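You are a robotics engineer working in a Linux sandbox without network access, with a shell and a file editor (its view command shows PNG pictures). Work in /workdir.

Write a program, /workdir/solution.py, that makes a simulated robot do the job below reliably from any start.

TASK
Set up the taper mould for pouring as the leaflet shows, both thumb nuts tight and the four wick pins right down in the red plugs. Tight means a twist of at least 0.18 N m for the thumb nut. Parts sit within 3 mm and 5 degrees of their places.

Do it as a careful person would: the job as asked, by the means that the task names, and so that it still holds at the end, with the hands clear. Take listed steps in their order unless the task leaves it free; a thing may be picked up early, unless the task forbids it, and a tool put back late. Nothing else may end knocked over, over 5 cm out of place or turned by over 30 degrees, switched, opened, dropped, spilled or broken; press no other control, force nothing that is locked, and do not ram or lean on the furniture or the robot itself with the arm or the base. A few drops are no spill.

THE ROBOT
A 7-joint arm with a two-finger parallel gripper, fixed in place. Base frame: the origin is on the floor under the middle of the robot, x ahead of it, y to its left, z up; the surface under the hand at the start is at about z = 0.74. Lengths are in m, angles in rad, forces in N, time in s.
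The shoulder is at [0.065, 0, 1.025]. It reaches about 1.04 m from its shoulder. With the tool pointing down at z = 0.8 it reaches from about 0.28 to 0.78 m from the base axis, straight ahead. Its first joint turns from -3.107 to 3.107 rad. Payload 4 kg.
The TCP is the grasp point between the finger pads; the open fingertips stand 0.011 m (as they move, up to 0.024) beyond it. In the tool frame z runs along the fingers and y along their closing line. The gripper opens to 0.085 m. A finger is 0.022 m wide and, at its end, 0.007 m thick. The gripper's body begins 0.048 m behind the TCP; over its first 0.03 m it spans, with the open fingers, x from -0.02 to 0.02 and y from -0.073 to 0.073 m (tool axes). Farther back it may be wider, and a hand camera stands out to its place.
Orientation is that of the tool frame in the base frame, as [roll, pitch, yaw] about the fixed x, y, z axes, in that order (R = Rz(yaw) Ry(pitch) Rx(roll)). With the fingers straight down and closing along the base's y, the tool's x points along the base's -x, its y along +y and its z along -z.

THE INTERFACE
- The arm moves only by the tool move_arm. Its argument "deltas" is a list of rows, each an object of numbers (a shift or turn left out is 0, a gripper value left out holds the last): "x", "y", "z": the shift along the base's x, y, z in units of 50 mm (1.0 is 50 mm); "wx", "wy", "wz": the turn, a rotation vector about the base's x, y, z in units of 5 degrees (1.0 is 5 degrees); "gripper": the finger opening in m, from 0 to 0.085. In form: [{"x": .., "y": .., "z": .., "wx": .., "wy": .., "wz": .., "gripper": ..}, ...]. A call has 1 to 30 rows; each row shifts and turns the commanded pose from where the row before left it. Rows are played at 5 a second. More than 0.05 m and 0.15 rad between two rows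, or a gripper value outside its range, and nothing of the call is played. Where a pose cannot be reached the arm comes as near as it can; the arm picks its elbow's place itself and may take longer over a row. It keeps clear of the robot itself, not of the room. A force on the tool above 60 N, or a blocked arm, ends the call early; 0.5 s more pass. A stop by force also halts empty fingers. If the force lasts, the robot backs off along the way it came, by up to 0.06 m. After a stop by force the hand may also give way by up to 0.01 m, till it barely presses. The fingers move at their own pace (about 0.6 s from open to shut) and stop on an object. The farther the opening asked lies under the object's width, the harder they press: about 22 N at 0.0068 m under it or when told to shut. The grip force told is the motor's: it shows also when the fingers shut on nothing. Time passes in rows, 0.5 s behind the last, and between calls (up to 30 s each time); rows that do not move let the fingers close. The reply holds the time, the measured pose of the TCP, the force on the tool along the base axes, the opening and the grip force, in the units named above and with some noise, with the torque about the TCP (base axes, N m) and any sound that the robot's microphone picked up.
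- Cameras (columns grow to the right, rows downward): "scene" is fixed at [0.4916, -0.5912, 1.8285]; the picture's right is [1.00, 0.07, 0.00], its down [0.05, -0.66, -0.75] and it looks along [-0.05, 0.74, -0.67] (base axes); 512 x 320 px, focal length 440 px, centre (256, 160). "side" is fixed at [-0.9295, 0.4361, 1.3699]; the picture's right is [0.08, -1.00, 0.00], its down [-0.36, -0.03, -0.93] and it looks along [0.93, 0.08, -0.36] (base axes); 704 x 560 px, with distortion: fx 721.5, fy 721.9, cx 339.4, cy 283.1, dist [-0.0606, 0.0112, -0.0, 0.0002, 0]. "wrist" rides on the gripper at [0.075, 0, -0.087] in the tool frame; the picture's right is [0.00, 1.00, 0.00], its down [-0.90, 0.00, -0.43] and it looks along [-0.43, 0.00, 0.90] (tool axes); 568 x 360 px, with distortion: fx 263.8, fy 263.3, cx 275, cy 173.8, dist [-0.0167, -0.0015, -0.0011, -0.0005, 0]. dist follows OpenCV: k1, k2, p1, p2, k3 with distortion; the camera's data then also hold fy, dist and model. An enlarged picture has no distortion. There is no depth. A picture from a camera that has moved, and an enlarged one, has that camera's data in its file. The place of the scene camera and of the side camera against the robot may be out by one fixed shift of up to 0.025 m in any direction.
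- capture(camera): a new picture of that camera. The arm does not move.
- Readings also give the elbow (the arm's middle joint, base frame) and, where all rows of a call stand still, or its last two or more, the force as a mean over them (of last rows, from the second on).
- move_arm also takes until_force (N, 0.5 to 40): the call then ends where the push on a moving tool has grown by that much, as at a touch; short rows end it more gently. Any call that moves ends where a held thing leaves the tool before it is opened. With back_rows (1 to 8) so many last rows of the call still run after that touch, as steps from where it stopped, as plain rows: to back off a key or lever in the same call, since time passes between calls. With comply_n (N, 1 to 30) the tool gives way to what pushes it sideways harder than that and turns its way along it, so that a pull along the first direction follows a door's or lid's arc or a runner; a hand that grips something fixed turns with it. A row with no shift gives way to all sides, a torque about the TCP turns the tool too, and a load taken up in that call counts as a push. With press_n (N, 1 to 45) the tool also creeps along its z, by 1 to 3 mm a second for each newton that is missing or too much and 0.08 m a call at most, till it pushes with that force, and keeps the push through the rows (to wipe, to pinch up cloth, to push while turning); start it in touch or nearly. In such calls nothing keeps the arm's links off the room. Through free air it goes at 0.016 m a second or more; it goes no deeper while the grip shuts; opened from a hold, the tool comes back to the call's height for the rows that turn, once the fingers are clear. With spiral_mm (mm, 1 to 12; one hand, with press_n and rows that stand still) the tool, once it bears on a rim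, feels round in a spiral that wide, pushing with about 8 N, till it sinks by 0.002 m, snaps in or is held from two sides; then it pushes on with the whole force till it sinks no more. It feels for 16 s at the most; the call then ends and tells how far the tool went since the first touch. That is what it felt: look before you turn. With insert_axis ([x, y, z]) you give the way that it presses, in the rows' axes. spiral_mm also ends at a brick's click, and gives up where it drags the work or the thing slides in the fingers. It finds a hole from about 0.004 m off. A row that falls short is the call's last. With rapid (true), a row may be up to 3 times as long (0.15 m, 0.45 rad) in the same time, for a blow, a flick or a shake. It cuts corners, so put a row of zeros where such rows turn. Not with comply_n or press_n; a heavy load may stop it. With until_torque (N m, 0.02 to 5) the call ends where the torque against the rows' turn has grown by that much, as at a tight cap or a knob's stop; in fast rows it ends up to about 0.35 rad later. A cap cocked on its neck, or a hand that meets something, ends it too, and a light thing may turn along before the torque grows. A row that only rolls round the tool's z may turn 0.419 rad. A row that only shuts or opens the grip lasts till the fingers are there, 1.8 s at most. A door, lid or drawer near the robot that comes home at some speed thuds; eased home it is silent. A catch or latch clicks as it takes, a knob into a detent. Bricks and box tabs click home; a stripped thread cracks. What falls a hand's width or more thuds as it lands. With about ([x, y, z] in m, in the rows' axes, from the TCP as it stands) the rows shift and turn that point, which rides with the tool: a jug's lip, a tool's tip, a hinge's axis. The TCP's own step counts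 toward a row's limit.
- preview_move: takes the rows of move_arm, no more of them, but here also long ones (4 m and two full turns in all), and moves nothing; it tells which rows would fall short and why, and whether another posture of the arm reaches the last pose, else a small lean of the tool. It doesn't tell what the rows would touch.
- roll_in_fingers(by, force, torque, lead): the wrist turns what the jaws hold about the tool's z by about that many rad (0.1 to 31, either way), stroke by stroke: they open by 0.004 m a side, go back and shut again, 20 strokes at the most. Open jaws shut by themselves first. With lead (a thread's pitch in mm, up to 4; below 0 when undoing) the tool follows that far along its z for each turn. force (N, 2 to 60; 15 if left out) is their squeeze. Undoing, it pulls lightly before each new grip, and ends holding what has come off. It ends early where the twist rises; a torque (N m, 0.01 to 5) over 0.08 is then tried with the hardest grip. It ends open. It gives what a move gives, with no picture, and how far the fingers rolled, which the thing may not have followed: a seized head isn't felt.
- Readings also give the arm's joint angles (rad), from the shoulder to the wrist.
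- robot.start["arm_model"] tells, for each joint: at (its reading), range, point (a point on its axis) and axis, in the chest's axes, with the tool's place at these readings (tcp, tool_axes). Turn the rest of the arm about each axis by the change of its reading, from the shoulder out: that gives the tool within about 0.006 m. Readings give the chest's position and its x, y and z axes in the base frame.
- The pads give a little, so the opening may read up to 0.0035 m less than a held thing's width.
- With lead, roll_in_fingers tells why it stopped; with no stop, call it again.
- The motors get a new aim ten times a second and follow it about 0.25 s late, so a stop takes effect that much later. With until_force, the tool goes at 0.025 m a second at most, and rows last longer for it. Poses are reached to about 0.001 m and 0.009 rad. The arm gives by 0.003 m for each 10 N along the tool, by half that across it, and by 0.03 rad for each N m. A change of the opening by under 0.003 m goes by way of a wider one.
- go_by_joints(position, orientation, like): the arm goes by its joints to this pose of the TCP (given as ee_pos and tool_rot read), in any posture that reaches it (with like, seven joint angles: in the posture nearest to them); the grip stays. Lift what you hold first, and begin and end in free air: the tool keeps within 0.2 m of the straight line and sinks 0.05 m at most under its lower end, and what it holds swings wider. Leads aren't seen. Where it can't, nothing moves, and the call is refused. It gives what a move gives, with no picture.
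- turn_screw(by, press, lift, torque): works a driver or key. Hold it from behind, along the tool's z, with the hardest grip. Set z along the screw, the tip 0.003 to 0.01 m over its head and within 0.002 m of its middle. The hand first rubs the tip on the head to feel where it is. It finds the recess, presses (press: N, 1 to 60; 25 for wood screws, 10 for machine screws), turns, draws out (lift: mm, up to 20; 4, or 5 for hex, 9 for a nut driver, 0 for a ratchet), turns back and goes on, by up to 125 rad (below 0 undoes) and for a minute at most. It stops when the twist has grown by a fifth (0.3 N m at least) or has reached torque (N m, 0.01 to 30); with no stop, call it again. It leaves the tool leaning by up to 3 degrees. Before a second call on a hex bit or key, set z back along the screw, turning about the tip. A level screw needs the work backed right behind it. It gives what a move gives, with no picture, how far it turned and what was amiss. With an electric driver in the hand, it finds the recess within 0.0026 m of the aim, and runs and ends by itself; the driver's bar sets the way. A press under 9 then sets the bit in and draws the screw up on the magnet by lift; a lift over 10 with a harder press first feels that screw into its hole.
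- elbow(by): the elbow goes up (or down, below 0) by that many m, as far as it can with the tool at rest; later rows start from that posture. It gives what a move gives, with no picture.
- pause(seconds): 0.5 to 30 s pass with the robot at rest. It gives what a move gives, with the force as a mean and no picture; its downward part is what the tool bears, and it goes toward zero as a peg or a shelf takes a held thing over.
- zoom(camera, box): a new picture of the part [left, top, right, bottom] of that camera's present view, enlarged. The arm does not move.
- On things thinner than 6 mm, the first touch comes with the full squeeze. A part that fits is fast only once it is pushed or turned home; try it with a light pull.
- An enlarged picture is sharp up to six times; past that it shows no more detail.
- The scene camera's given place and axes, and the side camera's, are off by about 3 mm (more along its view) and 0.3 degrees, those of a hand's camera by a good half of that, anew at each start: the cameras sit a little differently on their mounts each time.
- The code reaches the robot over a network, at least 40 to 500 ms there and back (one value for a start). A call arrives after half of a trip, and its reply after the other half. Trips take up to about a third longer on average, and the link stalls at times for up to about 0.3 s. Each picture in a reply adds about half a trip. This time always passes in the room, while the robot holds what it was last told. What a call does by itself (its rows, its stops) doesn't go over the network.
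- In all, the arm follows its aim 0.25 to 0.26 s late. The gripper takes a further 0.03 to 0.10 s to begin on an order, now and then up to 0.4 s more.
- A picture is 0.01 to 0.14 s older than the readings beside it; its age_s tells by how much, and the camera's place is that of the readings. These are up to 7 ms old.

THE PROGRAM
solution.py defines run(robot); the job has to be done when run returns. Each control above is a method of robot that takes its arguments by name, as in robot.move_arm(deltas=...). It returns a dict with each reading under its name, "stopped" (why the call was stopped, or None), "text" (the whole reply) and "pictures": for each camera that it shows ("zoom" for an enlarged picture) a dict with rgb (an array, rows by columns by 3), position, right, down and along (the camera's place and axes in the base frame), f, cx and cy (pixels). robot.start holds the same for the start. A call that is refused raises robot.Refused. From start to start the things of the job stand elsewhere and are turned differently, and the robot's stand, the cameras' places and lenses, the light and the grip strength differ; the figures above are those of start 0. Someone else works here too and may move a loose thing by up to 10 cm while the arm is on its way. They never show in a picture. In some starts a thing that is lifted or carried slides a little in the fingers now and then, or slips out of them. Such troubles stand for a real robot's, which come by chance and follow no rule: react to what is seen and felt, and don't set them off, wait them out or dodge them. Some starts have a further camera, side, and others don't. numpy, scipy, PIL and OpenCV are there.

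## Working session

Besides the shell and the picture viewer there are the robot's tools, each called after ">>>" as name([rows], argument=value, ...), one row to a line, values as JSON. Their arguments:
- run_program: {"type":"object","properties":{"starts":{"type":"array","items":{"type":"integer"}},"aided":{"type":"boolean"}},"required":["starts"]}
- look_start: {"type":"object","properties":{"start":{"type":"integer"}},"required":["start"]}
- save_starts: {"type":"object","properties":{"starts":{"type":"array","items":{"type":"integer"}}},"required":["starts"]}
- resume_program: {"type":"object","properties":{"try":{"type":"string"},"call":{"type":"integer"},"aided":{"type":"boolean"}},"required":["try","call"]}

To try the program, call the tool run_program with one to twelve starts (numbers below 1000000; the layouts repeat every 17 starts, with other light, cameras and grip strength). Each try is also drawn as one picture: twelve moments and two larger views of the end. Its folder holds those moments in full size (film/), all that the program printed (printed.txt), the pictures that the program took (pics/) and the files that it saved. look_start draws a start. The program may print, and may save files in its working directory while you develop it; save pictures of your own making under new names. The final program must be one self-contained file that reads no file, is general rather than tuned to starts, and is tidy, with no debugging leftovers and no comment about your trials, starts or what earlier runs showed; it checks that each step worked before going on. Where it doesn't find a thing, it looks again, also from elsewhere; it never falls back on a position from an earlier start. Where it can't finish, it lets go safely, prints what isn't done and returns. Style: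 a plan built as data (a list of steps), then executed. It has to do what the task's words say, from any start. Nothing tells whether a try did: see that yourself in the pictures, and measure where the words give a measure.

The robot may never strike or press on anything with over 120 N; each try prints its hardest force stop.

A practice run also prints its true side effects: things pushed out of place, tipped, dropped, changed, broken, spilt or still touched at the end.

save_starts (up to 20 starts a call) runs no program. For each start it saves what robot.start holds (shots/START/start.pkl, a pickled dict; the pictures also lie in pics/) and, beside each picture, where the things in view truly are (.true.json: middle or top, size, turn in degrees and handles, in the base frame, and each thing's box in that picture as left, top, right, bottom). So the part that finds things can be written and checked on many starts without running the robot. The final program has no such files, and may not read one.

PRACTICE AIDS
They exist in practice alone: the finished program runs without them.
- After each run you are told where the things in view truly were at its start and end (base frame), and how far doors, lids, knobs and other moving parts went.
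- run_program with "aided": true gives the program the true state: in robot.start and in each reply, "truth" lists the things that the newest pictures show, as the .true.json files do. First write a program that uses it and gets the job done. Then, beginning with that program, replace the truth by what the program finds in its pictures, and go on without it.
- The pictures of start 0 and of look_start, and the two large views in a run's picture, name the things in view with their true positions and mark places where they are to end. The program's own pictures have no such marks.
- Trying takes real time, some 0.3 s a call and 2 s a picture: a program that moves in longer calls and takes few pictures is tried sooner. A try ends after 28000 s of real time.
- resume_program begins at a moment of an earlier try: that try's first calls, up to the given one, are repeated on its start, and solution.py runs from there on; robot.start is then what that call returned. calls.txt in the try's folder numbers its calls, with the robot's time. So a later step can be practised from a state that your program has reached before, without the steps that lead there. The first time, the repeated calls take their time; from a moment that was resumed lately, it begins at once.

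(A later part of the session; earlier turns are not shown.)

```bash
cd /workdir; cat src/g_scene.py src/a_geometry.py
```

```text
# ---------------------------------------------------------------------------------------------------
# What is known of the bench
# ---------------------------------------------------------------------------------------------------


class Seat(namedtuple("Seat", "kind x entry foot home")):
    """Where a part goes along the base, in mm, and how high its foot stands: when it first meets what
    holds it, when it is let go, and when it is home."""

    @property
    def depth(self):
        return (self.entry - self.foot) * MM


PLUGS = [Seat(PLUG, x, 18, 12, 12) for x in SOCKETS]
TUBES = [Seat(TUBE, x, 36, 26, 26) for x in SOCKETS]
HEAD_SEAT, GUIDE_SEAT = Seat(HEAD, 0, 154, 110, 110), Seat(GUIDE, 0, 154, 134, 134)
NUTS = [Seat(NUT, x, 154, 147.5, 142) for x in STUDS]
PINS = [Seat(PIN, x, 142, 33, 26.5) for x in SOCKETS]
SEATS = [*PLUGS, *TUBES, HEAD_SEAT, GUIDE_SEAT, *NUTS, *PINS]

MOVABLE = (HEAD, GUIDE, PLUG, NUT, TUBE, PIN)
UPRIGHT, LEANING, LYING, INVERTED = (turn(degrees * DEG * Y) for degrees in (0, 62, 90, 180))
WORKSPACE = ((0.35, 0.2), 0.75)
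LEAFLET_SCREEN = [block(218, (-6, 315), (-2, 14))]
WALL = skin([block(900, (200, 200), (0, 600))], 0.025)
COLUMN = skin([drum(90, (740, 1100), 40)], 0.02)


@dataclass(eq=False)
class Thing:
    kind: Kind
    place: np.ndarray

    @property
    def middle(self):
        return carry(self.place, self.kind.middle)

    @property
    def corners(self):
        return carry(self.place, self.kind.corners)

    @property
    def skin(self):
        return carry(self.place, self.kind.skin)

    def gap(self, other):
        return distance(self.kind.solids, carry(inverse(self.place), other.skin)).min()


def level(place):
    return pose((*place[:2, 3], BENCH), turn(math.atan2(place[1, 0], place[0, 0]) * Z))


def locate(thing, views, reach):
    """Fits a thing anew, taking it as level, and as on the bench or in its rack, where it nearly is."""
    kind = thing.kind
    place, _ = fit(kind, thing.place, views, leeway(4, 2, 1.5, 3), reach)
    standing = max(abs(place[2, 2]), abs(thing.place[2, 2])) > math.cos(4 * DEG)
    if standing:
        place = turned(place, swing(place[:3, 2], np.sign(place[2, 2]) * Z), carry(place, kind.middle))
    gap = carry(place, kind.skin)[:, 2].min() - BENCH - (standing and kind is PIN) * RACK_FLOOR * MM
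    grounded = gap < 3.5 * MM
    spread = leeway(2, 0.01 if grounded else 1, 0.02 if standing else 0.3, 1)
    return fit(kind, shifted(place, -gap * grounded * Z), views, spread, 1.5 * MM)[0]


class Scene:
    """The base, the parts that sit in it, the parts that lie loose, and what else is in the way."""

    def __init__(self, base, views):
        self.base = Thing(BASE, base)
        self.seated, self.loose = {}, []
        self.outline = Chart(views, *WORKSPACE).bench_under(self.base.middle)
        leaflets = Chart(views, *WORKSPACE, self.outline).find(LEAFLET, 1)
        self.leaflet = next((place for place, quality in leaflets if quality > 0.55), None)
        self.fixtures, self.spots, self.shunned = np.zeros((0, 3)), [], []

    def chart(self, views, centre, radius):
        tall = [part for part in self.seated.values() if part.kind in (TUBE, HEAD)]
        mould = [(part.place, part.kind.outlines[0].solids) for part in tall]
        return Chart([view.behind(mould) for view in self.screened(views)], centre, radius, self.outline)

    def place_of(self, seat, foot):
        return self.base.place @ pose(np.array([seat.x, 0, foot]) * MM)

    def move_base(self, place):
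        if place[:3, 0] @ self.base.place[:3, 0] < 0:
            place = place @ pose(rotation=turn(math.pi * Z))
        change = level(place) @ inverse(self.base.place)
        for thing in [self.base, *self.seated.values()]:
            thing.place = change @ thing.place

    def things(self, *but):
        return [thing for thing in (self.base, *self.seated.values(), *self.loose) if thing not in but]

    def middles(self, kind):
        return [thing.middle for thing in self.things() if thing.kind is kind]

    def missing(self, kind):
        return kind.count - len(self.middles(kind))

    def obstacles(self, *but):
        """Points on everything that the hand must keep off. On its way to a thing, these bar grips that failed."""
        points = [COLUMN, self.fixtures, *(self.shunned if but else []), *(thing.skin for thing in self.things(*but))]
        if self.leaflet is not None:
            points += [carry(self.leaflet, LEAFLET.skin), carry(level(self.leaflet), WALL)]
        return np.vstack(points)

    def screened(self, views, thing=None):
        """The views with the leaflet, and whatever may hide a thing, marked as in the way."""
        if self.leaflet is not None:
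            views = [view.behind([(self.leaflet, LEAFLET_SCREEN)]) for view in views]
        if thing is None:
            return views
        reach = norm(thing.corners - thing.middle, axis=1).max() + 0.04
        return [view.behind([(other.place, other.kind.solids) for other in self.things(thing)
                             if off_line(other.skin, thing.middle, view.eye) < reach]) for view in views]

    def likely(self, thing):
        """Whether a further part could lie so: borne by something, and not inside anything."""
        others = [*self.things(), *([Thing(LEAFLET, self.leaflet)] if self.leaflet is not None else [])]
        gaps = [min(thing.gap(other), other.gap(thing)) for other in others]
        borne = -8 * MM < thing.corners[:, 2].min() - BENCH < 0.045 or min(gaps[:len(self.things())]) < 8 * MM
        hollow = thing.kind is PIN or abs(thing.place[2, 2]) > 0.98
        return borne and (hollow or min(gaps) > -7 * MM) and apart(thing.kind, thing.place, self.middles(thing.kind))

    def confirm(self, views):
        """Drops the loose things that are not where the views should show them; tells if all were."""
        count = len(self.loose)
        for thing in list(self.loose):
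            mine = self.screened(views, thing)
            if max(visible(thing.kind, thing.place, view) for view in mine) > 0.6:
                if fit(thing.kind, thing.place, mine, leeway(3, 2, 2, 2), 4 * MM)[1] < 0.35:
                    self.loose.remove(thing)
        return len(self.loose) == count

    def covered(self, seat):
        """Whether a part that comes later sits over a seat."""
        return any(abs(later.x - seat.x) * MM < max(later.kind.half_length, seat.kind.half_length)
                   for later in SEATS[SEATS.index(seat) + 1:] if later in self.seated)

    def seat_part(self, seat, place):
        """Notes a part at a place as sitting in a seat, if it does; tells if it does."""
        local = inverse(self.base.place) @ place
        foot = carry(local, seat.kind.middle)[2] - seat.kind.middle[2]
        part = Thing(seat.kind, self.place_of(seat, np.clip(foot / MM, seat.home, seat.foot)))
        upright = lean(place) < 4 * DEG or seat.kind.reversible and lean(place) > 176 * DEG
        offset = carry(place, seat.kind.middle) - part.middle
        if upright and norm(offset[:2]) < 3 * MM and -5 * MM < offset[2] < 3 * MM:
            self.seated[seat] = part
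        return seat in self.seated

    def check_seat(self, seat, views):
        """Notes, and tells, whether the views show a part sitting in a seat."""
        self.seated.pop(seat, None)
        places = [self.place_of(seat, foot) for foot in np.arange(seat.home, seat.foot + 2, 4)]
        views = self.screened(views, Thing(seat.kind, places[0]))
        place, quality = best_fit(seat.kind, places, views, leeway(1.5, 3, 2, 0.5), 3 * MM, 0.85)
        return quality > 0.5 and self.seat_part(seat, place)

    def add(self, thing):
        """Notes a part that was found, in a seat or loose."""
        if not any(self.seat_part(seat, thing.place) for seat in SEATS
                   if seat.kind is thing.kind and seat not in self.seated):
            self.loose.append(thing)

    def strays(self, goal):
        """The loose parts that lie on the base, or where a part is to go."""
        def over_base(thing):
            points = carry(inverse(self.base.place), thing.skin) * (X + Y) + BASE.middle
            return distance(BASE.solids[:1], points).min() < -4 * MM

        return [thing for thing in self.loose if over_base(thing) or goal.gap(thing) < 0.012]

    def room(self, obstacles, points):
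        """How far points are, seen from above, from obstacles and from the edge of the bench; 80 mm at most."""
        rim = self.outline[:, 0]
        marks = np.vstack([obstacles[:, :2], *(spaced(a, b, 4 * MM) for a, b in zip(rim, np.roll(rim, 1, 0)))])
        nearest = cKDTree(np.unique(np.round(marks / (2 * MM)), axis=0) * 2 * MM)
        return np.minimum(nearest.query(points[..., :2], distance_upper_bound=0.08)[0], 0.08)

    def clearings(self, thing, rotation):
        """Poses on free parts of the bench for a part that rests in an orientation, the roomiest first."""
        corners = thing.kind.skin @ rotation.T
        rest = pose(-(corners.min(0) + corners.max(0)) / 2 * (X + Y) - corners[:, 2].min() * Z, rotation)
        headings = [0] if thing.kind.round and abs(rest[2, 2]) > 0.98 else np.arange(0, 360, 15) * DEG
        places = [pose(spot, turn((heading + bearing(spot)) * Z)) @ rest
                  for spot in self.spots if 0.3 < norm((spot - SHOULDER)[:2]) < 0.66 for heading in headings]
        corners = np.array([carry(place, thing.kind.corners) for place in places])
        room = self.room(self.obstacles(thing), corners).min(1)
        ranked = [k for k in np.argsort(0.05 * norm(corners.mean(1) - thing.middle, axis=1) - room) if room[k] > 0.013]
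        spread = np.unique(np.geomspace(1, len(ranked) + 1, 40)[:-1].astype(int) - 1)
        return [places[ranked[k]] for k in spread if ranked]

    def transfer(self, place, seat, obstacles):
        """The best way to take a part from a place straight into a seat."""
        ends = [self.place_of(seat, seat.foot)]
        return next(transfers(seat.kind, place, ends, seating_holds(seat.kind), obstacles, seat.depth + 0.01))

    def handy(self, kind, place, obstacles):
        """Whether a part at a place could be gripped for seating, or else be turned a quarter toward upright."""
        if kind is PIN:
            return bool(self.transfer(place, next(seat for seat in PINS if seat not in self.seated), obstacles).hold)
        rest = LYING if lean(place) > 135 * DEG else UPRIGHT
        foot = (*carry(place, kind.middle)[:2], BENCH - (kind.skin @ rest.T)[:, 2].min())
        headings = math.atan2(-place[0, 1], place[1, 1]) + np.arange(0, 360, 45 if rest is LYING else 360) * DEG
        ends = [pose(foot, turn(heading * Z) @ rest) for heading in headings]
        options = seating_holds(kind) if lean(place) < 10 * DEG else HOLDS[kind]
        return any(move.hold for move in transfers(kind, place, ends, options, obstacles))

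    def ways_out(self, thing):
        """Free slides for a part, those first that give it most room within reach. A bar on its side is laid flat."""
        if not thing.kind.round and abs(thing.place[2, 1]) > 0.8:
            return [-0.04 * unit(thing.place[:3, 2] * (X + Y))]
        obstacles = self.obstacles(thing)
        obstacles = obstacles[obstacles[:, 2] > thing.skin[:, 2].min() + 2 * MM]

        def least_gap(slide):
            return min(clearance(shifted(thing.place, step), thing.kind.solids, obstacles, 1 * MM)
                       for step in spaced(0 * Z, slide, 8 * MM))

        slides = np.vstack([0.035 * circle(16), 0.07 * circle(16)])
        ends = thing.middle + slides
        gains = self.room(obstacles, ends) - np.maximum(0, norm((ends - SHOULDER)[:, :2], axis=1) - 0.62)
        return [slides[k] for k in np.argsort(-gains)
                if within(self.outline, ends[k]) > 0.02 and least_gap(slides[k]) > least_gap(0 * Z) - 3 * MM]

    def from_under(self, thing, tool):
        """The shift that brings a part out from under the head, to the side that the tool is on."""
        local = carry(inverse(self.base.place), thing.skin)
        side = np.sign(carry(inverse(self.base.place), tool[:3, 3] - 0.1 * tool[:3, 2])[1])
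        under = (np.abs(local[:, :2]) < HEAD.solids[0].half[:2] + 4 * MM).all(1) & (local[:, 2] < 0.1)
        if HEAD_SEAT not in self.seated or not under.any():
            return 0 * Z
        return side * (HEAD.width / 2 + 0.012 - (side * local[:, 1]).min()) * self.base.place[:3, 1]
"""Sets up the taper mould: plugs, tubes, pouring head, pin guide, thumb nuts and wick pins.

The hand camera finds every part by fitting a model of its edges to pictures. Each part is looked at
before it is gripped and again in the fingers, is set in by feel, and is checked in its seat.
"""
import copy
import functools
import itertools
import math
from collections import namedtuple
from dataclasses import dataclass

import cv2
import numpy as np
from scipy import ndimage
from scipy.spatial import cKDTree
from scipy.spatial.transform import Rotation

# ---------------------------------------------------------------------------------------------------
# Poses and solids (metres and radians; a pose is a 4 x 4 matrix)
# ---------------------------------------------------------------------------------------------------

X, Y, Z = np.eye(3)
MM = 0.001
DEG = math.pi / 180
norm = np.linalg.norm


def turn(vector):
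    return cv2.Rodrigues(np.array(vector, float))[0]


def turn_between(start, end):
    """The rotation vector, in outer axes, that leads from one pose's orientation to another's."""
    return Rotation.from_matrix(end[:3, :3] @ start[:3, :3].T).as_rotvec()


def unit(vectors):
    return vectors / np.maximum(norm(vectors, axis=-1, keepdims=True), 1e-12)


def swing(start, end):
    """The least rotation vector that takes one direction into another."""
    axis = np.cross(start, end)
    return (unit(axis) if norm(axis) > 1e-9 else X) * math.atan2(norm(axis), start @ end)


def wrap(angle):
    return (angle + math.pi) % (2 * math.pi) - math.pi


def pose(position=(0, 0, 0), rotation=np.eye(3)):
    result = np.eye(4)
    result[:3, :3], result[:3, 3] = rotation, position
    return result


def inverse(frame):
    return pose(-frame[:3, :3].T @ frame[:3, 3], frame[:3, :3].T)


def carry(frame, points):
    return np.asarray(points, float) @ frame[:3, :3].T + frame[:3, 3]


def shifted(frame, shift):
    return pose(frame[:3, 3] + shift, frame[:3, :3])


def turned(frame, vector, pivot):
    rotation = turn(vector)
    return pose(pivot + rotation @ (frame[:3, 3] - pivot), rotation @ frame[:3, :3])


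def lean(frame):
    """The angle between a pose's z axis and the vertical."""
    return math.acos(np.clip(frame[2, 2], -1, 1))


def both(*values):
    return [0] + [side * value for value in values for side in (-1, 1)]


def circle(count):
    angles = np.arange(count) * 2 * math.pi / count
    return np.stack([np.cos(angles), np.sin(angles), 0 * angles], 1)


def spaced(start, end, step):
    return np.linspace(start, end, max(2, math.ceil(norm(np.subtract(end, start)) / step) + 1))


def off_line(points, start, end, begin=0.0):
    """How near some points come to the straight line between two others, from a share of its length on."""
    shares = np.clip((points - start) @ (end - start) / norm(end - start) ** 2, begin, 1)
    return norm(points - start - shares[:, None] * (end - start), axis=1).min(initial=1)


Solid = namedtuple("Solid", "round centre half")


def block(xs, ys, zs):
    """A box from its spans in mm; a single number stands for a span to both sides."""
    spans = np.array([(-s, s) if np.isscalar(s) else sorted(s) for s in (xs, ys, zs)]) * MM
    return Solid(False, spans.mean(1), (spans[:, 1] - spans[:, 0]) / 2)


def drum(radius, zs, x=0):
    """A cylinder along z, in mm."""
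    return block((x - radius, x + radius), radius, zs)._replace(round=True)


def bounds(solids):
    """The box round some solids."""
    low = np.min([solid.centre - solid.half for solid in solids], axis=0)
    high = np.max([solid.centre + solid.half for solid in solids], axis=0)
    return Solid(False, (low + high) / 2, (high - low) / 2)


def distance(solids, points):
    """Signed distance from each point to the nearest solid."""
    nearest = np.full(points.shape[:-1], np.inf)
    for solid in solids:
        x, y, z = (np.abs(points[..., k] - solid.centre[k]) for k in range(3))
        over = np.array([np.hypot(x, y) - solid.half[0], z - solid.half[2]] if solid.round else
                        [x - solid.half[0], y - solid.half[1], z - solid.half[2]])
        nearest = np.minimum(nearest, norm(np.maximum(over, 0), axis=0) + np.minimum(over.max(0), 0))
    return nearest


def first_hit(solids, eye, points):
    """Where the sight line to each point first meets a solid: 1 at the point, infinite if never."""
    rays = points - eye
    rays = np.where(np.abs(rays) < 1e-12, 1e-12, rays)
    first = np.full(points.shape[:-1], np.inf)
    for solid in solids:
        start = eye - solid.centre
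        low, high = (-solid.half - start) / rays, (solid.half - start) / rays
        enter, leave = np.minimum(low, high).max(-1), np.maximum(low, high).min(-1)
        if solid.round:
            a, b = (rays[..., :2] ** 2).sum(-1), rays[..., :2] @ start[:2]
            square = b * b - a * (start[:2] @ start[:2] - solid.half[0] ** 2)
            root = np.sqrt(np.maximum(square, 0))
            enter = np.maximum(enter, (-b - root) / a)
            leave = np.where(square > 0, np.minimum(leave, (root - b) / a), -np.inf)
        first = np.where((enter < leave) & (enter > 0), np.minimum(first, enter), first)
    return first


def skin(solids, step):
    """Points spread over the surfaces of solids."""
    points = []
    for solid in solids:
        if solid.round:
            radius, height = solid.half[0], solid.half[2]
            rim = circle(max(4, math.ceil(2 * math.pi * radius / step))) * radius
            local = [rim + z * Z for z in spaced(-height, height, step)]
            local = np.vstack(local + [rim / 2 + height * Z, rim / 2 - height * Z])
        else:
            local = np.stack(np.meshgrid(*[spaced(-h, h, step) for h in solid.half]), -1).reshape(-1, 3)
            local = local[(np.abs(local) > solid.half - 1e-9).any(1)]
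        points.append(local + solid.centre)
    return np.vstack(points)
```

```bash
cd /workdir; cat dev/trace.py dev/drop.py dev/exp.py dev/build.sh; ls; ls runs 2>/dev/null | tail -30
```

```text
# ---- development only ----
import pickle as _pk, time as _tm, traceback as _tb
np.set_printoptions(precision=1,suppress=True,linewidth=200,sign=' ',floatmode='fixed')
_F=open('trace.txt','w'); _N=[0]; _T={}; _FITS=[]; _CH=[]; _Q=[0,0]; _JOB=[None]
_T0=_tm.time(); _CAP=[5400]
def _log(*a): print(*a,file=_F,flush=True)
_NAMES={'base':'mould base','plug':'tip plug','tube':'mould tube','head':'pouring head','guide':'pin guide','pin':'wick pin','nut':'thumb nut'}
class _Proxy:
    def __init__(s,r): s._r=r; s.start=r.start; s.Refused=r.Refused; _T['t']=r.start.get('truth',[])
    def __getattr__(s,name):
        def call(**k):
            if _tm.time()-_T0>_CAP[0]: raise TimeoutError('real time cap')
            try: r=getattr(s._r,name)(**k)
            except s.Refused as e: _log('   REFUSED',name,str(e)[:150]); raise
            _N[0]+=1
            if r.get('truth'): _T['t']=r['truth']
            if name=='zoom': r['pictures']['zoom']['n']=_N[0]
            else:
                o={a:b for a,b in k.items() if a not in('deltas','position','orientation','like','insert_axis')}
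                snd=[l for l in r['text'].split('\n') if 'sound' in l or 'hear' in l or 'first touch' in l or 'rolled' in l]
                _log('   #%d t%.0f %s[%d] %s p'%(_N[0],r.get('clock',0),name[:4],len(k.get('deltas',[])),o or ''),np.array(r['ee_pos'])*1e3,'F',np.array(r['wrist_force']),'w%.1f'%(r['gripper_width']*1e3),'j3 %.1f j7 %.1f'%(r['joint angles'][2],r['joint angles'][6]),(r['stopped'] or '')[:110],*snd)
                if name[:4]=='roll':
                    _log('      moment',np.array(r['moment'])*100)
                    if not isinstance(r.get('fingers rolled'),float): _log('KEYS',{a:b for a,b in r.items() if a not in('text','truth')}); r['fingers rolled']=float(r['text'].split('fingers rolled:')[1].split()[0])
            return r
        return call
_vi=View.__init__
def _vinit(s,p): _vi(s,p); s.n=p.get('n')
View.__init__=_vinit
def _tell(kind=None): _log('   truth',[(t['name'].split()[-1],*[round(c*1e3) for c in t['centre']],t.get('tilt')) for t in _T['t'] if kind is None or t['name']==_NAMES[kind.name]])
def _wrap(cls,name,quiet=False):
    f=getattr(cls,name)
    def g(*a,**k):
        t=_tm.process_time()
        if not quiet: _log('>',name,*[(x.kind.name,x.x) for x in a if isinstance(x,Seat)],*[(x.kind.name,(x.middle*1e3).round().tolist(),round(lean(x.place)/DEG)) for x in a if isinstance(x,Thing)],*['cost %.1f tilt %.0f/%.0f open %.0f'%(x.cost,180-lean(x.pick.tool)/DEG,180-lean(x.drop.tool)/DEG,x.pick.opening*1e3) for x in a if isinstance(x,Transfer)])
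        _Q[0]+=quiet
        try: return f(*a,**k)
        except (Setback,Unfinished) as e:
            if not getattr(e,'told',0): _log('!!',type(e).__name__,e); e.told=1
            raise
        finally:
            _Q[0]-=quiet
            if name in('screw','press') and _T['t']: _tell()
            if name=='begin' and a[0].scene:
                c=a[0].scene; _pk.dump(dict(base=c.base.place,things=[(t.kind.name,t.place) for t in c.loose],fixtures=c.fixtures,spots=c.spots,leaflet=c.leaflet,outline=c.outline),open('scene.pkl','wb'))
    g.__name__=name; setattr(cls,name,g)
for _n in 'begin search study take set_in set_down stage drag let_go approach check_mould put_away look_in_hand aim_pin thread check_seat recover fetch inspect screw press find_base leave place look_over'.split(): _wrap(Job,_n)
PLAN[:]=[s._replace(action=getattr(Job,s.action.__name__)) for s in PLAN]
_wrap(Chart,'find',True); _wrap(Chart,'examine',True)
def _vs(views): return [(v.n,v.camera,[(a,[tuple(x) for x in b]) for a,b in v.screens]) for v in views]
def _chart(name):
    f=getattr(Chart,name)
    def g(s,kind,*a,**k):
        t=_tm.process_time(); r=f(s,kind,*a,**k)
        _log('    ',name,kind.name,'pics',s.views[0].n,s.views[-1].n,'c%d'%len(_CH),'cpu%.0f'%(_tm.process_time()-t),*['q%.2f %s l%.0f e%s;'%(q,(carry(p,kind.middle)*1e3).round(),lean(p)/DEG,_err(kind,p)) for p,q in (r[:a[0]+1] if name=='find' else [r]) if p is not None])
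        _CH.append((name,kind.name,[x for x in a if not callable(x)],k,s.low+s.span/2,s.span/2,s.bench,_vs(s.views),r,_T['t'])); return r
    setattr(Chart,name,g)
_chart('find'); _chart('examine')
def _truth(kind,place):
    mid=carry(place,(kind.skin.max(0)+kind.skin.min(0))/2)
    c=[np.array(t['centre']) for t in _T['t'] if t['name']==_NAMES.get(kind.name)]
    return (mid-min(c,key=lambda x:norm(x-mid)))*1e3 if c else ''
def _err(kind,p): e=_truth(kind,p); return round(float(norm(e))) if len(e) else ''
_fit=fit
def fit(kind,guess,views,spread,reach):
    p,q=_fit(kind,guess,views,spread,reach)
    if not _Q[0]:
        inhand=p[2,3]<0.5; w=_JOB[0].arm.tool@p if inhand else p
        if not _Q[1] or q<0.5:
            _log('     fit',kind.name,'pics',[v.n for v in views][-3:],'q%.2f'%q,'d',(carry(p,kind.middle)-carry(guess,kind.middle))*1e3,'rot',turn_between(guess,p)/DEG,'foot%.1f'%((w[2,3]-BENCH)*1e3),'err',_truth(kind,w),'i%d'%len(_FITS))
            _FITS.append((kind.name,guess,p,spread,reach,_vs(views)))
    return p,q
_ut=up_to_tip
def up_to_tip(place,view):
    p=_ut(place,view); _log('     tip pic',view.n,None if p is None else (p[:3,3]-place[:3,3])*1e3,'at',place[:3,3]*1e3,'i%d'%len(_FITS))
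    _FITS.append(('pin',place,place if p is None else p,None,None,_vs([view]))); return p
_cf=Scene.confirm
def _confirm(s,v):
    _Q[1]=1
    try: return _cf(s,v)
    finally: _Q[1]=0
Scene.confirm=_confirm
_ts=Job.take_stock
def _take_stock(j,*a,**k):
    r=_ts(j,*a,**k); s=j.scene; _log('   stock missing',[(k.name,s.missing(k)) for k in MOVABLE if s.missing(k)],'leaflet',s.leaflet is not None,[(t.kind.name,_err(t.kind,t.place),round(lean(t.place)/DEG)) for t in s.loose]); return r
Job.take_stock=_take_stock
_cal=calibrate
def calibrate(kind,guess,views):
    m,p,q=_cal(kind,guess,views); _log('   calib',len(views),m[:3,3]*1e3,turn_between(np.eye(4),m)/DEG*10,'q%.2f'%q,'err',_truth(kind,p)); return m,p,q
_ji=Job.__init__
def _jinit(s,r): _ji(s,r); _JOB[0]=s
Job.__init__=_jinit
_run=run
def run(robot):
    t=_tm.time()
    try: _run(_Proxy(robot))
    except TimeoutError: print('TIME CAP')
    except Exception: _log(_tb.format_exc()); print(_tb.format_exc()[-600:])
    finally:
        _pk.dump(_FITS,open('fits.pkl','wb')); _pk.dump(_CH,open('charts.pkl','wb'))
        print('calls',_N[0],'real %.0f cpu %.0f'%(_tm.time()-t,_tm.process_time()))

# ---- practice drops ----
import os as _os, random as _rd
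_PLANS=eval(open('/workdir/dev/drops.txt').read()) if _os.path.exists('/workdir/dev/drops.txt') else [[]]
def _slot():
    for k in range(len(_PLANS)):
        try: _os.close(_os.open('/workdir/dev/slots/%d'%k,_os.O_CREAT|_os.O_EXCL)); return k
        except OSError: pass
    return _rd.randrange(len(_PLANS))
_DROP=[]; _PICKS={}; _ARMED=[0]
_fo=Arm.follow
def _follow(a,poses,opening=None,**o):
    j=_JOB[0]
    if _ARMED[0] and j.held is not None and not o and len(poses)>3:
        _ARMED[0]=0; n=_rd.randrange(1,len(poses)); _fo(a,poses[:n]); a.grip(a.width+0.02); a.grip(0)
        _log('** PRACTICE DROP',j.held.kind.name,a.tool[:3,3]*1e3); print('practice drop',j.held.kind.name); return False
    return _fo(a,poses,opening,**o)
Arm.follow=_follow
_tk=Job.take
def _take(j,t,m):
    _tk(j,t,m); n=t.kind.name; _PICKS[n]=_PICKS.get(n,0)+1
    if (n,_PICKS[n]) in _DROP: _ARMED[0]=1
Job.take=_take
_run2=run
def run(robot):
    k=_slot(); _DROP[:]=_PLANS[k]; print('slot',k,_DROP); _run2(robot)

# ---- experiment ----
_CT=contacts; _PICK=[0]
def contacts(thing,slide):
    c=_CT(thing,slide); return c[_PICK[0]:] if _PICK[0]>=0 else c[::-1]
def _near(j,kind,p): return min((t for t in j.scene.loose if t.kind is kind),key=lambda t:norm(t.middle-p))
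def _drag(j,t,pick):
    _PICK[0]=pick; p=t.middle; s=j.scene.ways_out(t)[0]; ok=j.drag(t); t2=_near(j,t.kind,p)
    print('drag',t.kind.name,'l%.0f'%(lean(t.place)/DEG),'pick',pick,ok,'slide',(s*1e3).round(),'moved',((t2.middle-p)*1e3).round(),'l%.0f'%(lean(t2.place)/DEG)); return t2
def _put(j,t,rest,options=None):
    places=j.scene.clearings(t,rest); ob=j.scene.obstacles(t)
    for place,move in zip(places,transfers(t.kind,t.place,places,options or HOLDS[t.kind],ob)):
        if move.hold and (rest is INVERTED or j.scene.handy(t.kind,place,ob)):
            j.take(t,move); w=j.arm.width; j.set_down(move.drop.tool@inverse(move.hold.tool)); t=j.scene.loose.pop(); j.study(t); j.search(t.middle); t2=_near(j,t.kind,t.middle)
            print('put',t.kind.name,'w%.1f'%(w*1e3),'want l%.0f'%(lean(pose(rotation=rest))/DEG),'got l%.0f'%(lean(t2.place)/DEG),'off',((t2.middle-t.middle)*1e3).round()); return t2
    print('no put',t.kind.name); return t
def work(j,done):
    j.begin(); c=np.array([0.45,0.1,0.75]); k=_slot()
    def nut():
        t=_near(j,NUT,c)
        if k==0: t=_drag(j,t,0); t=_drag(j,t,1); t=_drag(j,t,2)
        t=_put(j,t,LYING); t=_put(j,t,INVERTED); t=_put(j,t,LYING); t=_put(j,t,UPRIGHT)
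    def pin():
        t=_put(j,_near(j,PIN,c),LYING); t=_drag(j,t,1); t=_drag(j,t,-1); t=_drag(j,t,0); t=_put(j,t,LYING,[h for h in HOLDS[PIN] if h.width<0.005])
    def plug():
        t=_put(j,_near(j,PLUG,c),UPRIGHT); t=_drag(j,t,1); t=_put(j,t,LYING); t=_drag(j,t,1); t=_drag(j,t,0)
    def tube():
        t=_put(j,_near(j,TUBE,c),LYING); t=_drag(j,t,1); t=_drag(j,t,0)
    for f in [(nut,),(pin,),(plug,tube),(nut,pin)][k]:
        try: f()
        except Setback as e: print('setback',f.__name__,e); j.recover()
    done.update(PLAN)
#!/bin/bash
cd /workdir; cat src/*.py > /tmp/clean.py; python3 dev/lint.py /tmp/clean.py | grep -v "unused local"
if [ "$1" = final ]; then cat src/*.py > solution.py; else cat src/*.py dev/trace.py $1 > solution.py; fi
python3 -c "import ast;ast.parse(open('/workdir/solution.py').read())"; wc -l solution.py
dev
pics
runs
shots
solution.py
src
start0
016_start69
017_start103
017_start104
017_start105
017_start106
017_start107
017_start111
017_start113
017_start114
017_start115
017_start116
017_start117
017_start118
018_start0
019_start120
019_start121
019_start122
019_start123
019_start124
019_start125
019_start126
019_start127
019_start128
019_start129
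019_start131
019_start134
020_start135
020_start136
020_start137
020_start138
```

```bash
cd /workdir; grep -n "#" runs/020_start137/trace.txt | awk '{print}' | cut -c1-170 | head -150; cat runs/020_start137/printed.txt | head -30
```

```text
2:   #1 t1 move[3]  p [  276.0   366.7  1139.7] F [-0.4  0.1 -0.3] w85.3 j3 -0.0 j7 2.1 
4:   #2 t8 move[30]  p [ -64.6  463.8 1139.7] F [-0.6 -0.7 -0.9] w85.3 j3 -0.5 j7 -0.8 
5:   #3 t11 move[14]  p [-217.4  420.2 1140.2] F [ 0.8 -0.6 -0.3] w85.3 j3 -1.1 j7 -2.1 
6:   #6 t14 move[8]  p [-112.8  472.8 1139.4] F [ 0.6 -0.8  0.0] w85.3 j3 -1.0 j7 -2.1 
7:   #9 t17 move[8]  p [    1.7   499.8  1138.8] F [ 0.7  0.4  0.2] w85.3 j3 -1.0 j7 -2.1 
8:   #12 t19 move[8]  p [  119.8   500.6  1138.7] F [-1.1 -0.1 -0.1] w85.3 j3 -0.9 j7 -2.1 
9:   #15 t22 move[8]  p [  231.1   471.9  1140.7] F [-0.1  0.4  0.1] w85.3 j3 -0.9 j7 -2.1 
10:   #18 t25 move[8]  p [  338.0   419.5  1139.0] F [-1.1  0.6 -0.1] w85.3 j3 -0.8 j7 -2.0 
11:   #21 t27 move[8]  p [  426.0   343.4  1139.3] F [-0.1  0.7  0.5] w85.3 j3 -0.8 j7 -2.0 
12:   #24 t30 move[8]  p [  497.5   249.4  1139.3] F [ 0.0 -0.5  0.9] w85.3 j3 -0.7 j7 -2.0 
13:   #27 t33 move[8]  p [  544.0   140.9  1139.7] F [ 0.1  0.7 -0.4] w85.3 j3 -0.7 j7 -2.0 
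14:   #30 t35 move[8]  p [  561.9    25.8  1138.9] F [ 0.3 -1.1  0.4] w85.3 j3 -0.6 j7 -2.0 
15:   #33 t38 move[8]  p [ 553.4  -92.6 1138.9] F [ 0.5  0.2  0.9] w85.3 j3 -0.6 j7 -1.9 
16:   #36 t41 move[8]  p [ 519.1 -203.2 1139.0] F [-0.3 -0.4  0.4] w85.3 j3 -0.5 j7 -1.9 
17:   #39 t43 move[8]  p [ 461.0 -304.1 1140.1] F [ 0.1 -0.8  0.6] w85.3 j3 -0.5 j7 -1.9 
18:   #42 t46 move[8]  p [ 378.6 -388.2 1138.9] F [ 0.0 -0.1  1.4] w85.3 j3 -0.4 j7 -1.9 
21:   #45 t66 move[16]  p [ 460.5  -49.6 1023.3] F [ 0.6  0.1  0.3] w85.3 j3 -0.8 j7 -1.8 
22:   #47 t71 move[19]  p [ 375.1  128.9  972.7] F [-0.8  0.0 -0.5] w85.3 j3 -0.9 j7 -2.5 
23:   #49 t76 move[23]  p [  541.9    68.1  1023.1] F [ 0.0 -0.9 -0.8] w85.3 j3 -1.1 j7 0.2 
24:   #51 t82 move[24]  p [ 495.2   55.3  923.5] F [-0.2 -0.3  0.3] w85.3 j3 -0.6 j7 -2.0 
25:   #53 t89 move[30]  p [494.1 -23.5 923.6] F [-0.2 -0.4  0.4] w85.3 j3 -1.4 j7 0.7 
26:   #54 t90 move[4]  p [493.9 -25.5 923.1] F [ 0.2 -0.4  0.5] w85.3 j3 -1.4 j7 0.8 
37:   #56 t125 move[20]  p [ 475.1 -106.9  924.0] F [-0.6  0.2 -0.6] w0.1 j3 -1.0 j7 -0.6 
38:   #57 t132 move[17] {'until_force': 3} p [ 474.4 -107.1  764.4] F [-0.4  0.4  0.9] w0.1 j3 -0.8 j7 -0.8 
39:   #58 t135 move[10] {'until_force': 10} p [ 442.3 -120.6  764.2] F [ 0.9 -0.5  0.4] w0.1 j3 -0.8 j7 -0.8 
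40:   #59 t137 move[4] {'until_force': 20} p [ 442.8 -119.8  804.7] F [-0.8  0.3 -1.4] w0.1 j3 -0.8 j7 -0.7 
42:   #60 t144 move[28]  p [ 194.5 -261.1  959.5] F [ 0.8  0.4  0.9] w85.1 j3 -0.8 j7 -0.9 
43:   #62 t150 move[24]  p [ 385.1 -104.6  984.2] F [-0.9 -0.1  0.7] w85.1 j3 -1.3 j7 -0.5 
44:   #64 t155 move[19]  p [487.9 -19.8 953.4] F [-0.2  0.6  0.0] w85.1 j3 -1.0 j7 0.3 
45:   #66 t158 move[15]  p [ 292.8  102.4  960.7] F [-0.4  0.3 -0.5] w85.1 j3 -1.2 j7 0.0 
49:   #68 t167 move[25]  p [ 419.6 -129.5  924.5] F [ 0.8  0.6 -0.8] w0.0 j3 -1.1 j7 -0.5 
50:   #69 t174 move[17] {'until_force': 3} p [ 419.5 -129.2  777.9] F [-0.3 -0.9  1.3] w0.0 j3 -0.8 j7 -0.7 stopped in row 17: the force on the tool changed by as much as
51:   #70 t175 move[2]  p [ 419.6 -129.1  777.9] F [-0.2 -0.2  2.5] w0.0 j3 -0.8 j7 -0.7 
52:   #71 t177 move[10] {'until_force': 10} p [ 395.7 -105.5  778.1] F [ 0.4 -0.8  2.7] w0.0 j3 -0.7 j7 -0.8 
53:   #72 t180 move[4] {'until_force': 20} p [ 396.5 -105.2  817.3] F [ 0.3  0.9  0.0] w0.0 j3 -0.9 j7 -0.7 
55:   #73 t186 move[27]  p [ 169.1 -243.6  961.5] F [ 0.5  0.6 -0.6] w85.1 j3 -0.8 j7 -0.8 
56:   #75 t192 move[24]  p [359.0 -86.6 987.3] F [ 0.1  0.3 -0.1] w85.1 j3 -1.4 j7 -0.1 
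57:   #77 t197 move[19]  p [463.3  -1.2 955.1] F [-0.1  0.0  0.5] w85.1 j3 -2.4 j7 1.1 
58:   #79 t202 move[15]  p [ 267.5  119.8  962.7] F [ 0.7 -0.2  1.0] w85.1 j3 -1.7 j7 1.4 
62:   #81 t210 move[25]  p [ 411.2 -111.2  924.6] F [ 0.5  0.0 -0.1] w0.0 j3 -1.7 j7 0.9 
63:   #82 t217 move[17] {'until_force': 3} p [ 410.4 -113.0  777.7] F [ 0.0  0.3  2.5] w0.0 j3 -2.0 j7 1.2 stopped in row 17: the force on the tool changed by as much as 
64:   #83 t218 move[2]  p [ 410.4 -112.9  777.7] F [-0.3 -0.4  3.0] w0.0 j3 -2.0 j7 1.2 
65:   #84 t220 move[10] {'until_force': 10} p [ 446.1 -113.5  776.4] F [-0.3  0.3  0.3] w0.0 j3 -2.0 j7 1.1 
66:   #85 t223 move[4] {'until_force': 20} p [ 446.3 -113.7  816.4] F [-0.1 -0.1 -0.1] w0.0 j3 -1.9 j7 1.0 
68:   #86 t226 move[27]  p [ 364.6 -190.2  946.9] F [-0.2 -0.3 -0.4] w85.2 j3 -1.5 j7 0.7 
69:   #88 t230 move[11]  p [389.9 -88.1 985.7] F [-1.0  0.1 -0.1] w85.2 j3 -1.1 j7 0.9 
70:   #90 t234 move[19]  p [494.7  -2.6 954.9] F [-0.1  0.7  0.6] w85.2 j3 -1.7 j7 1.6 
71:   #92 t238 move[15]  p [ 297.1  118.0  961.6] F [ 0.6  0.2  0.0] w85.2 j3 -1.4 j7 1.8 
75:   #94 t253 move[27]  p [363.9 -88.0 987.8] F [ 0.0 -1.2 -0.3] w44.5 j3 -1.1 j7 0.8 
79:   #97 t258 move[19]  p [ 408.1 -102.5  928.2] F [ 0.0 -0.4  0.6] w44.5 j3 -1.0 j7 -0.9 
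80:   #98 t264 move[8] {'until_force': 6} p [ 409.5 -102.0  802.8] F [-0.5  0.0 -0.1] w44.5 j3 -1.2 j7 -1.0 
84:   #100 t267 move[5] {'until_force': 6} p [ 409.3 -100.9  766.3] F [-0.7 -0.7 -0.2] w44.5 j3 -1.3 j7 -1.1 
85:   #101 t269 move[2]  p [ 409.2 -100.8  766.3] F [ 0.3  0.9  0.1] w26.1 j3 -1.3 j7 -1.1 
86:   #102 t272 move[5] {'until_force': 20} p [ 409.3 -100.8  816.2] F [-0.7  0.0 -0.5] w26.1 j3 -1.2 j7 -1.1 
88:   #103 t276 move[24]  p [ 427.7 -135.6  949.5] F [-0.9 -0.2 -1.5] w26.1 j3 -1.8 j7 0.1 
89:   #104 t277 move[7] {'until_force': 20} p [ 426.8 -134.4  963.2] F [ 0.1 -0.7 -1.0] w26.1 j3 -1.8 j7 0.0 
90:   #105 t278 move[5]  p [ 426.2 -133.6  972.2] F [ 1.0  0.0 -0.5] w26.1 j3 -1.8 j7 0.0 
101:   #106 t281 move[8]  p [ 426.0 -133.5  971.0] F [-0.7  0.4  0.0] w26.1 j3 -1.8 j7 0.0 
104:   #107 t282 move[5] {'until_force': 20} p [ 425.1 -132.1  982.9] F [-0.2 -0.9 -0.5] w26.1 j3 -1.9 j7 0.0 
107:   #108 t284 move[27]  p [ 422.9 -131.4  979.5] F [ 0.5  0.0 -1.0] w26.1 j3 -1.8 j7 0.3 
108:   #109 t285 move[7] {'until_force': 20} p [ 422.2 -129.4  991.9] F [ 1.3 -0.4 -0.5] w26.1 j3 -1.8 j7 0.3 
109:   #110 t286 move[5]  p [ 420.9 -128.9 1001.7] F [ 0.3 -0.6 -0.2] w26.1 j3 -1.9 j7 0.3 
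120:   #111 t289 move[25]  p [ 420.2 -127.8  995.8] F [ 0.7  0.4 -0.5] w26.1 j3 -1.8 j7 0.6 
drag nut l1 pick 0 True slide [-32.0 -13.0   0.0] moved [-31.0 -13.0   1.0] l1
drag nut l1 pick 1 True slide [-25.0  25.0   0.0] moved [-18.0  18.0   0.0] l1
drag nut l1 pick 2 True slide [ 35.0   0.0   0.0] moved [ 1.0  0.0 -0.0] l1
setback nut the arm did not get there
 self.set_down(next((tool @ self.held.place for tool in drops if tool is not None), self.source))
    ~~~~~~~~~~~~~^^^^^^^^^^^^^^^^^^^^^^^^^^^^^^^^^^^^^^^^^^^^^^^^^^^^^^^^^^^^^^^^^^^^^^^^^^^^^^^^^^^
  File "solution.py", line 2090, in g
    try: return f(*a,**k)
                ~^^^^^^^^
  File "solution.py", line 1754, in set_down
    self.travel(self.overhead(place @ inverse(self.held.place)))
    ~~~~~~~~~~~^^^^^^^^^^^^^^^^^^^^^^^^^^^^^^^^^^^^^^^^^^^^^^^^^
  File "solution.py", line 1518, in travel
    raise Setback("the arm did not get there")
<run_path>.Setback: the arm did not get there

calls 111 real 458 cpu 72
```

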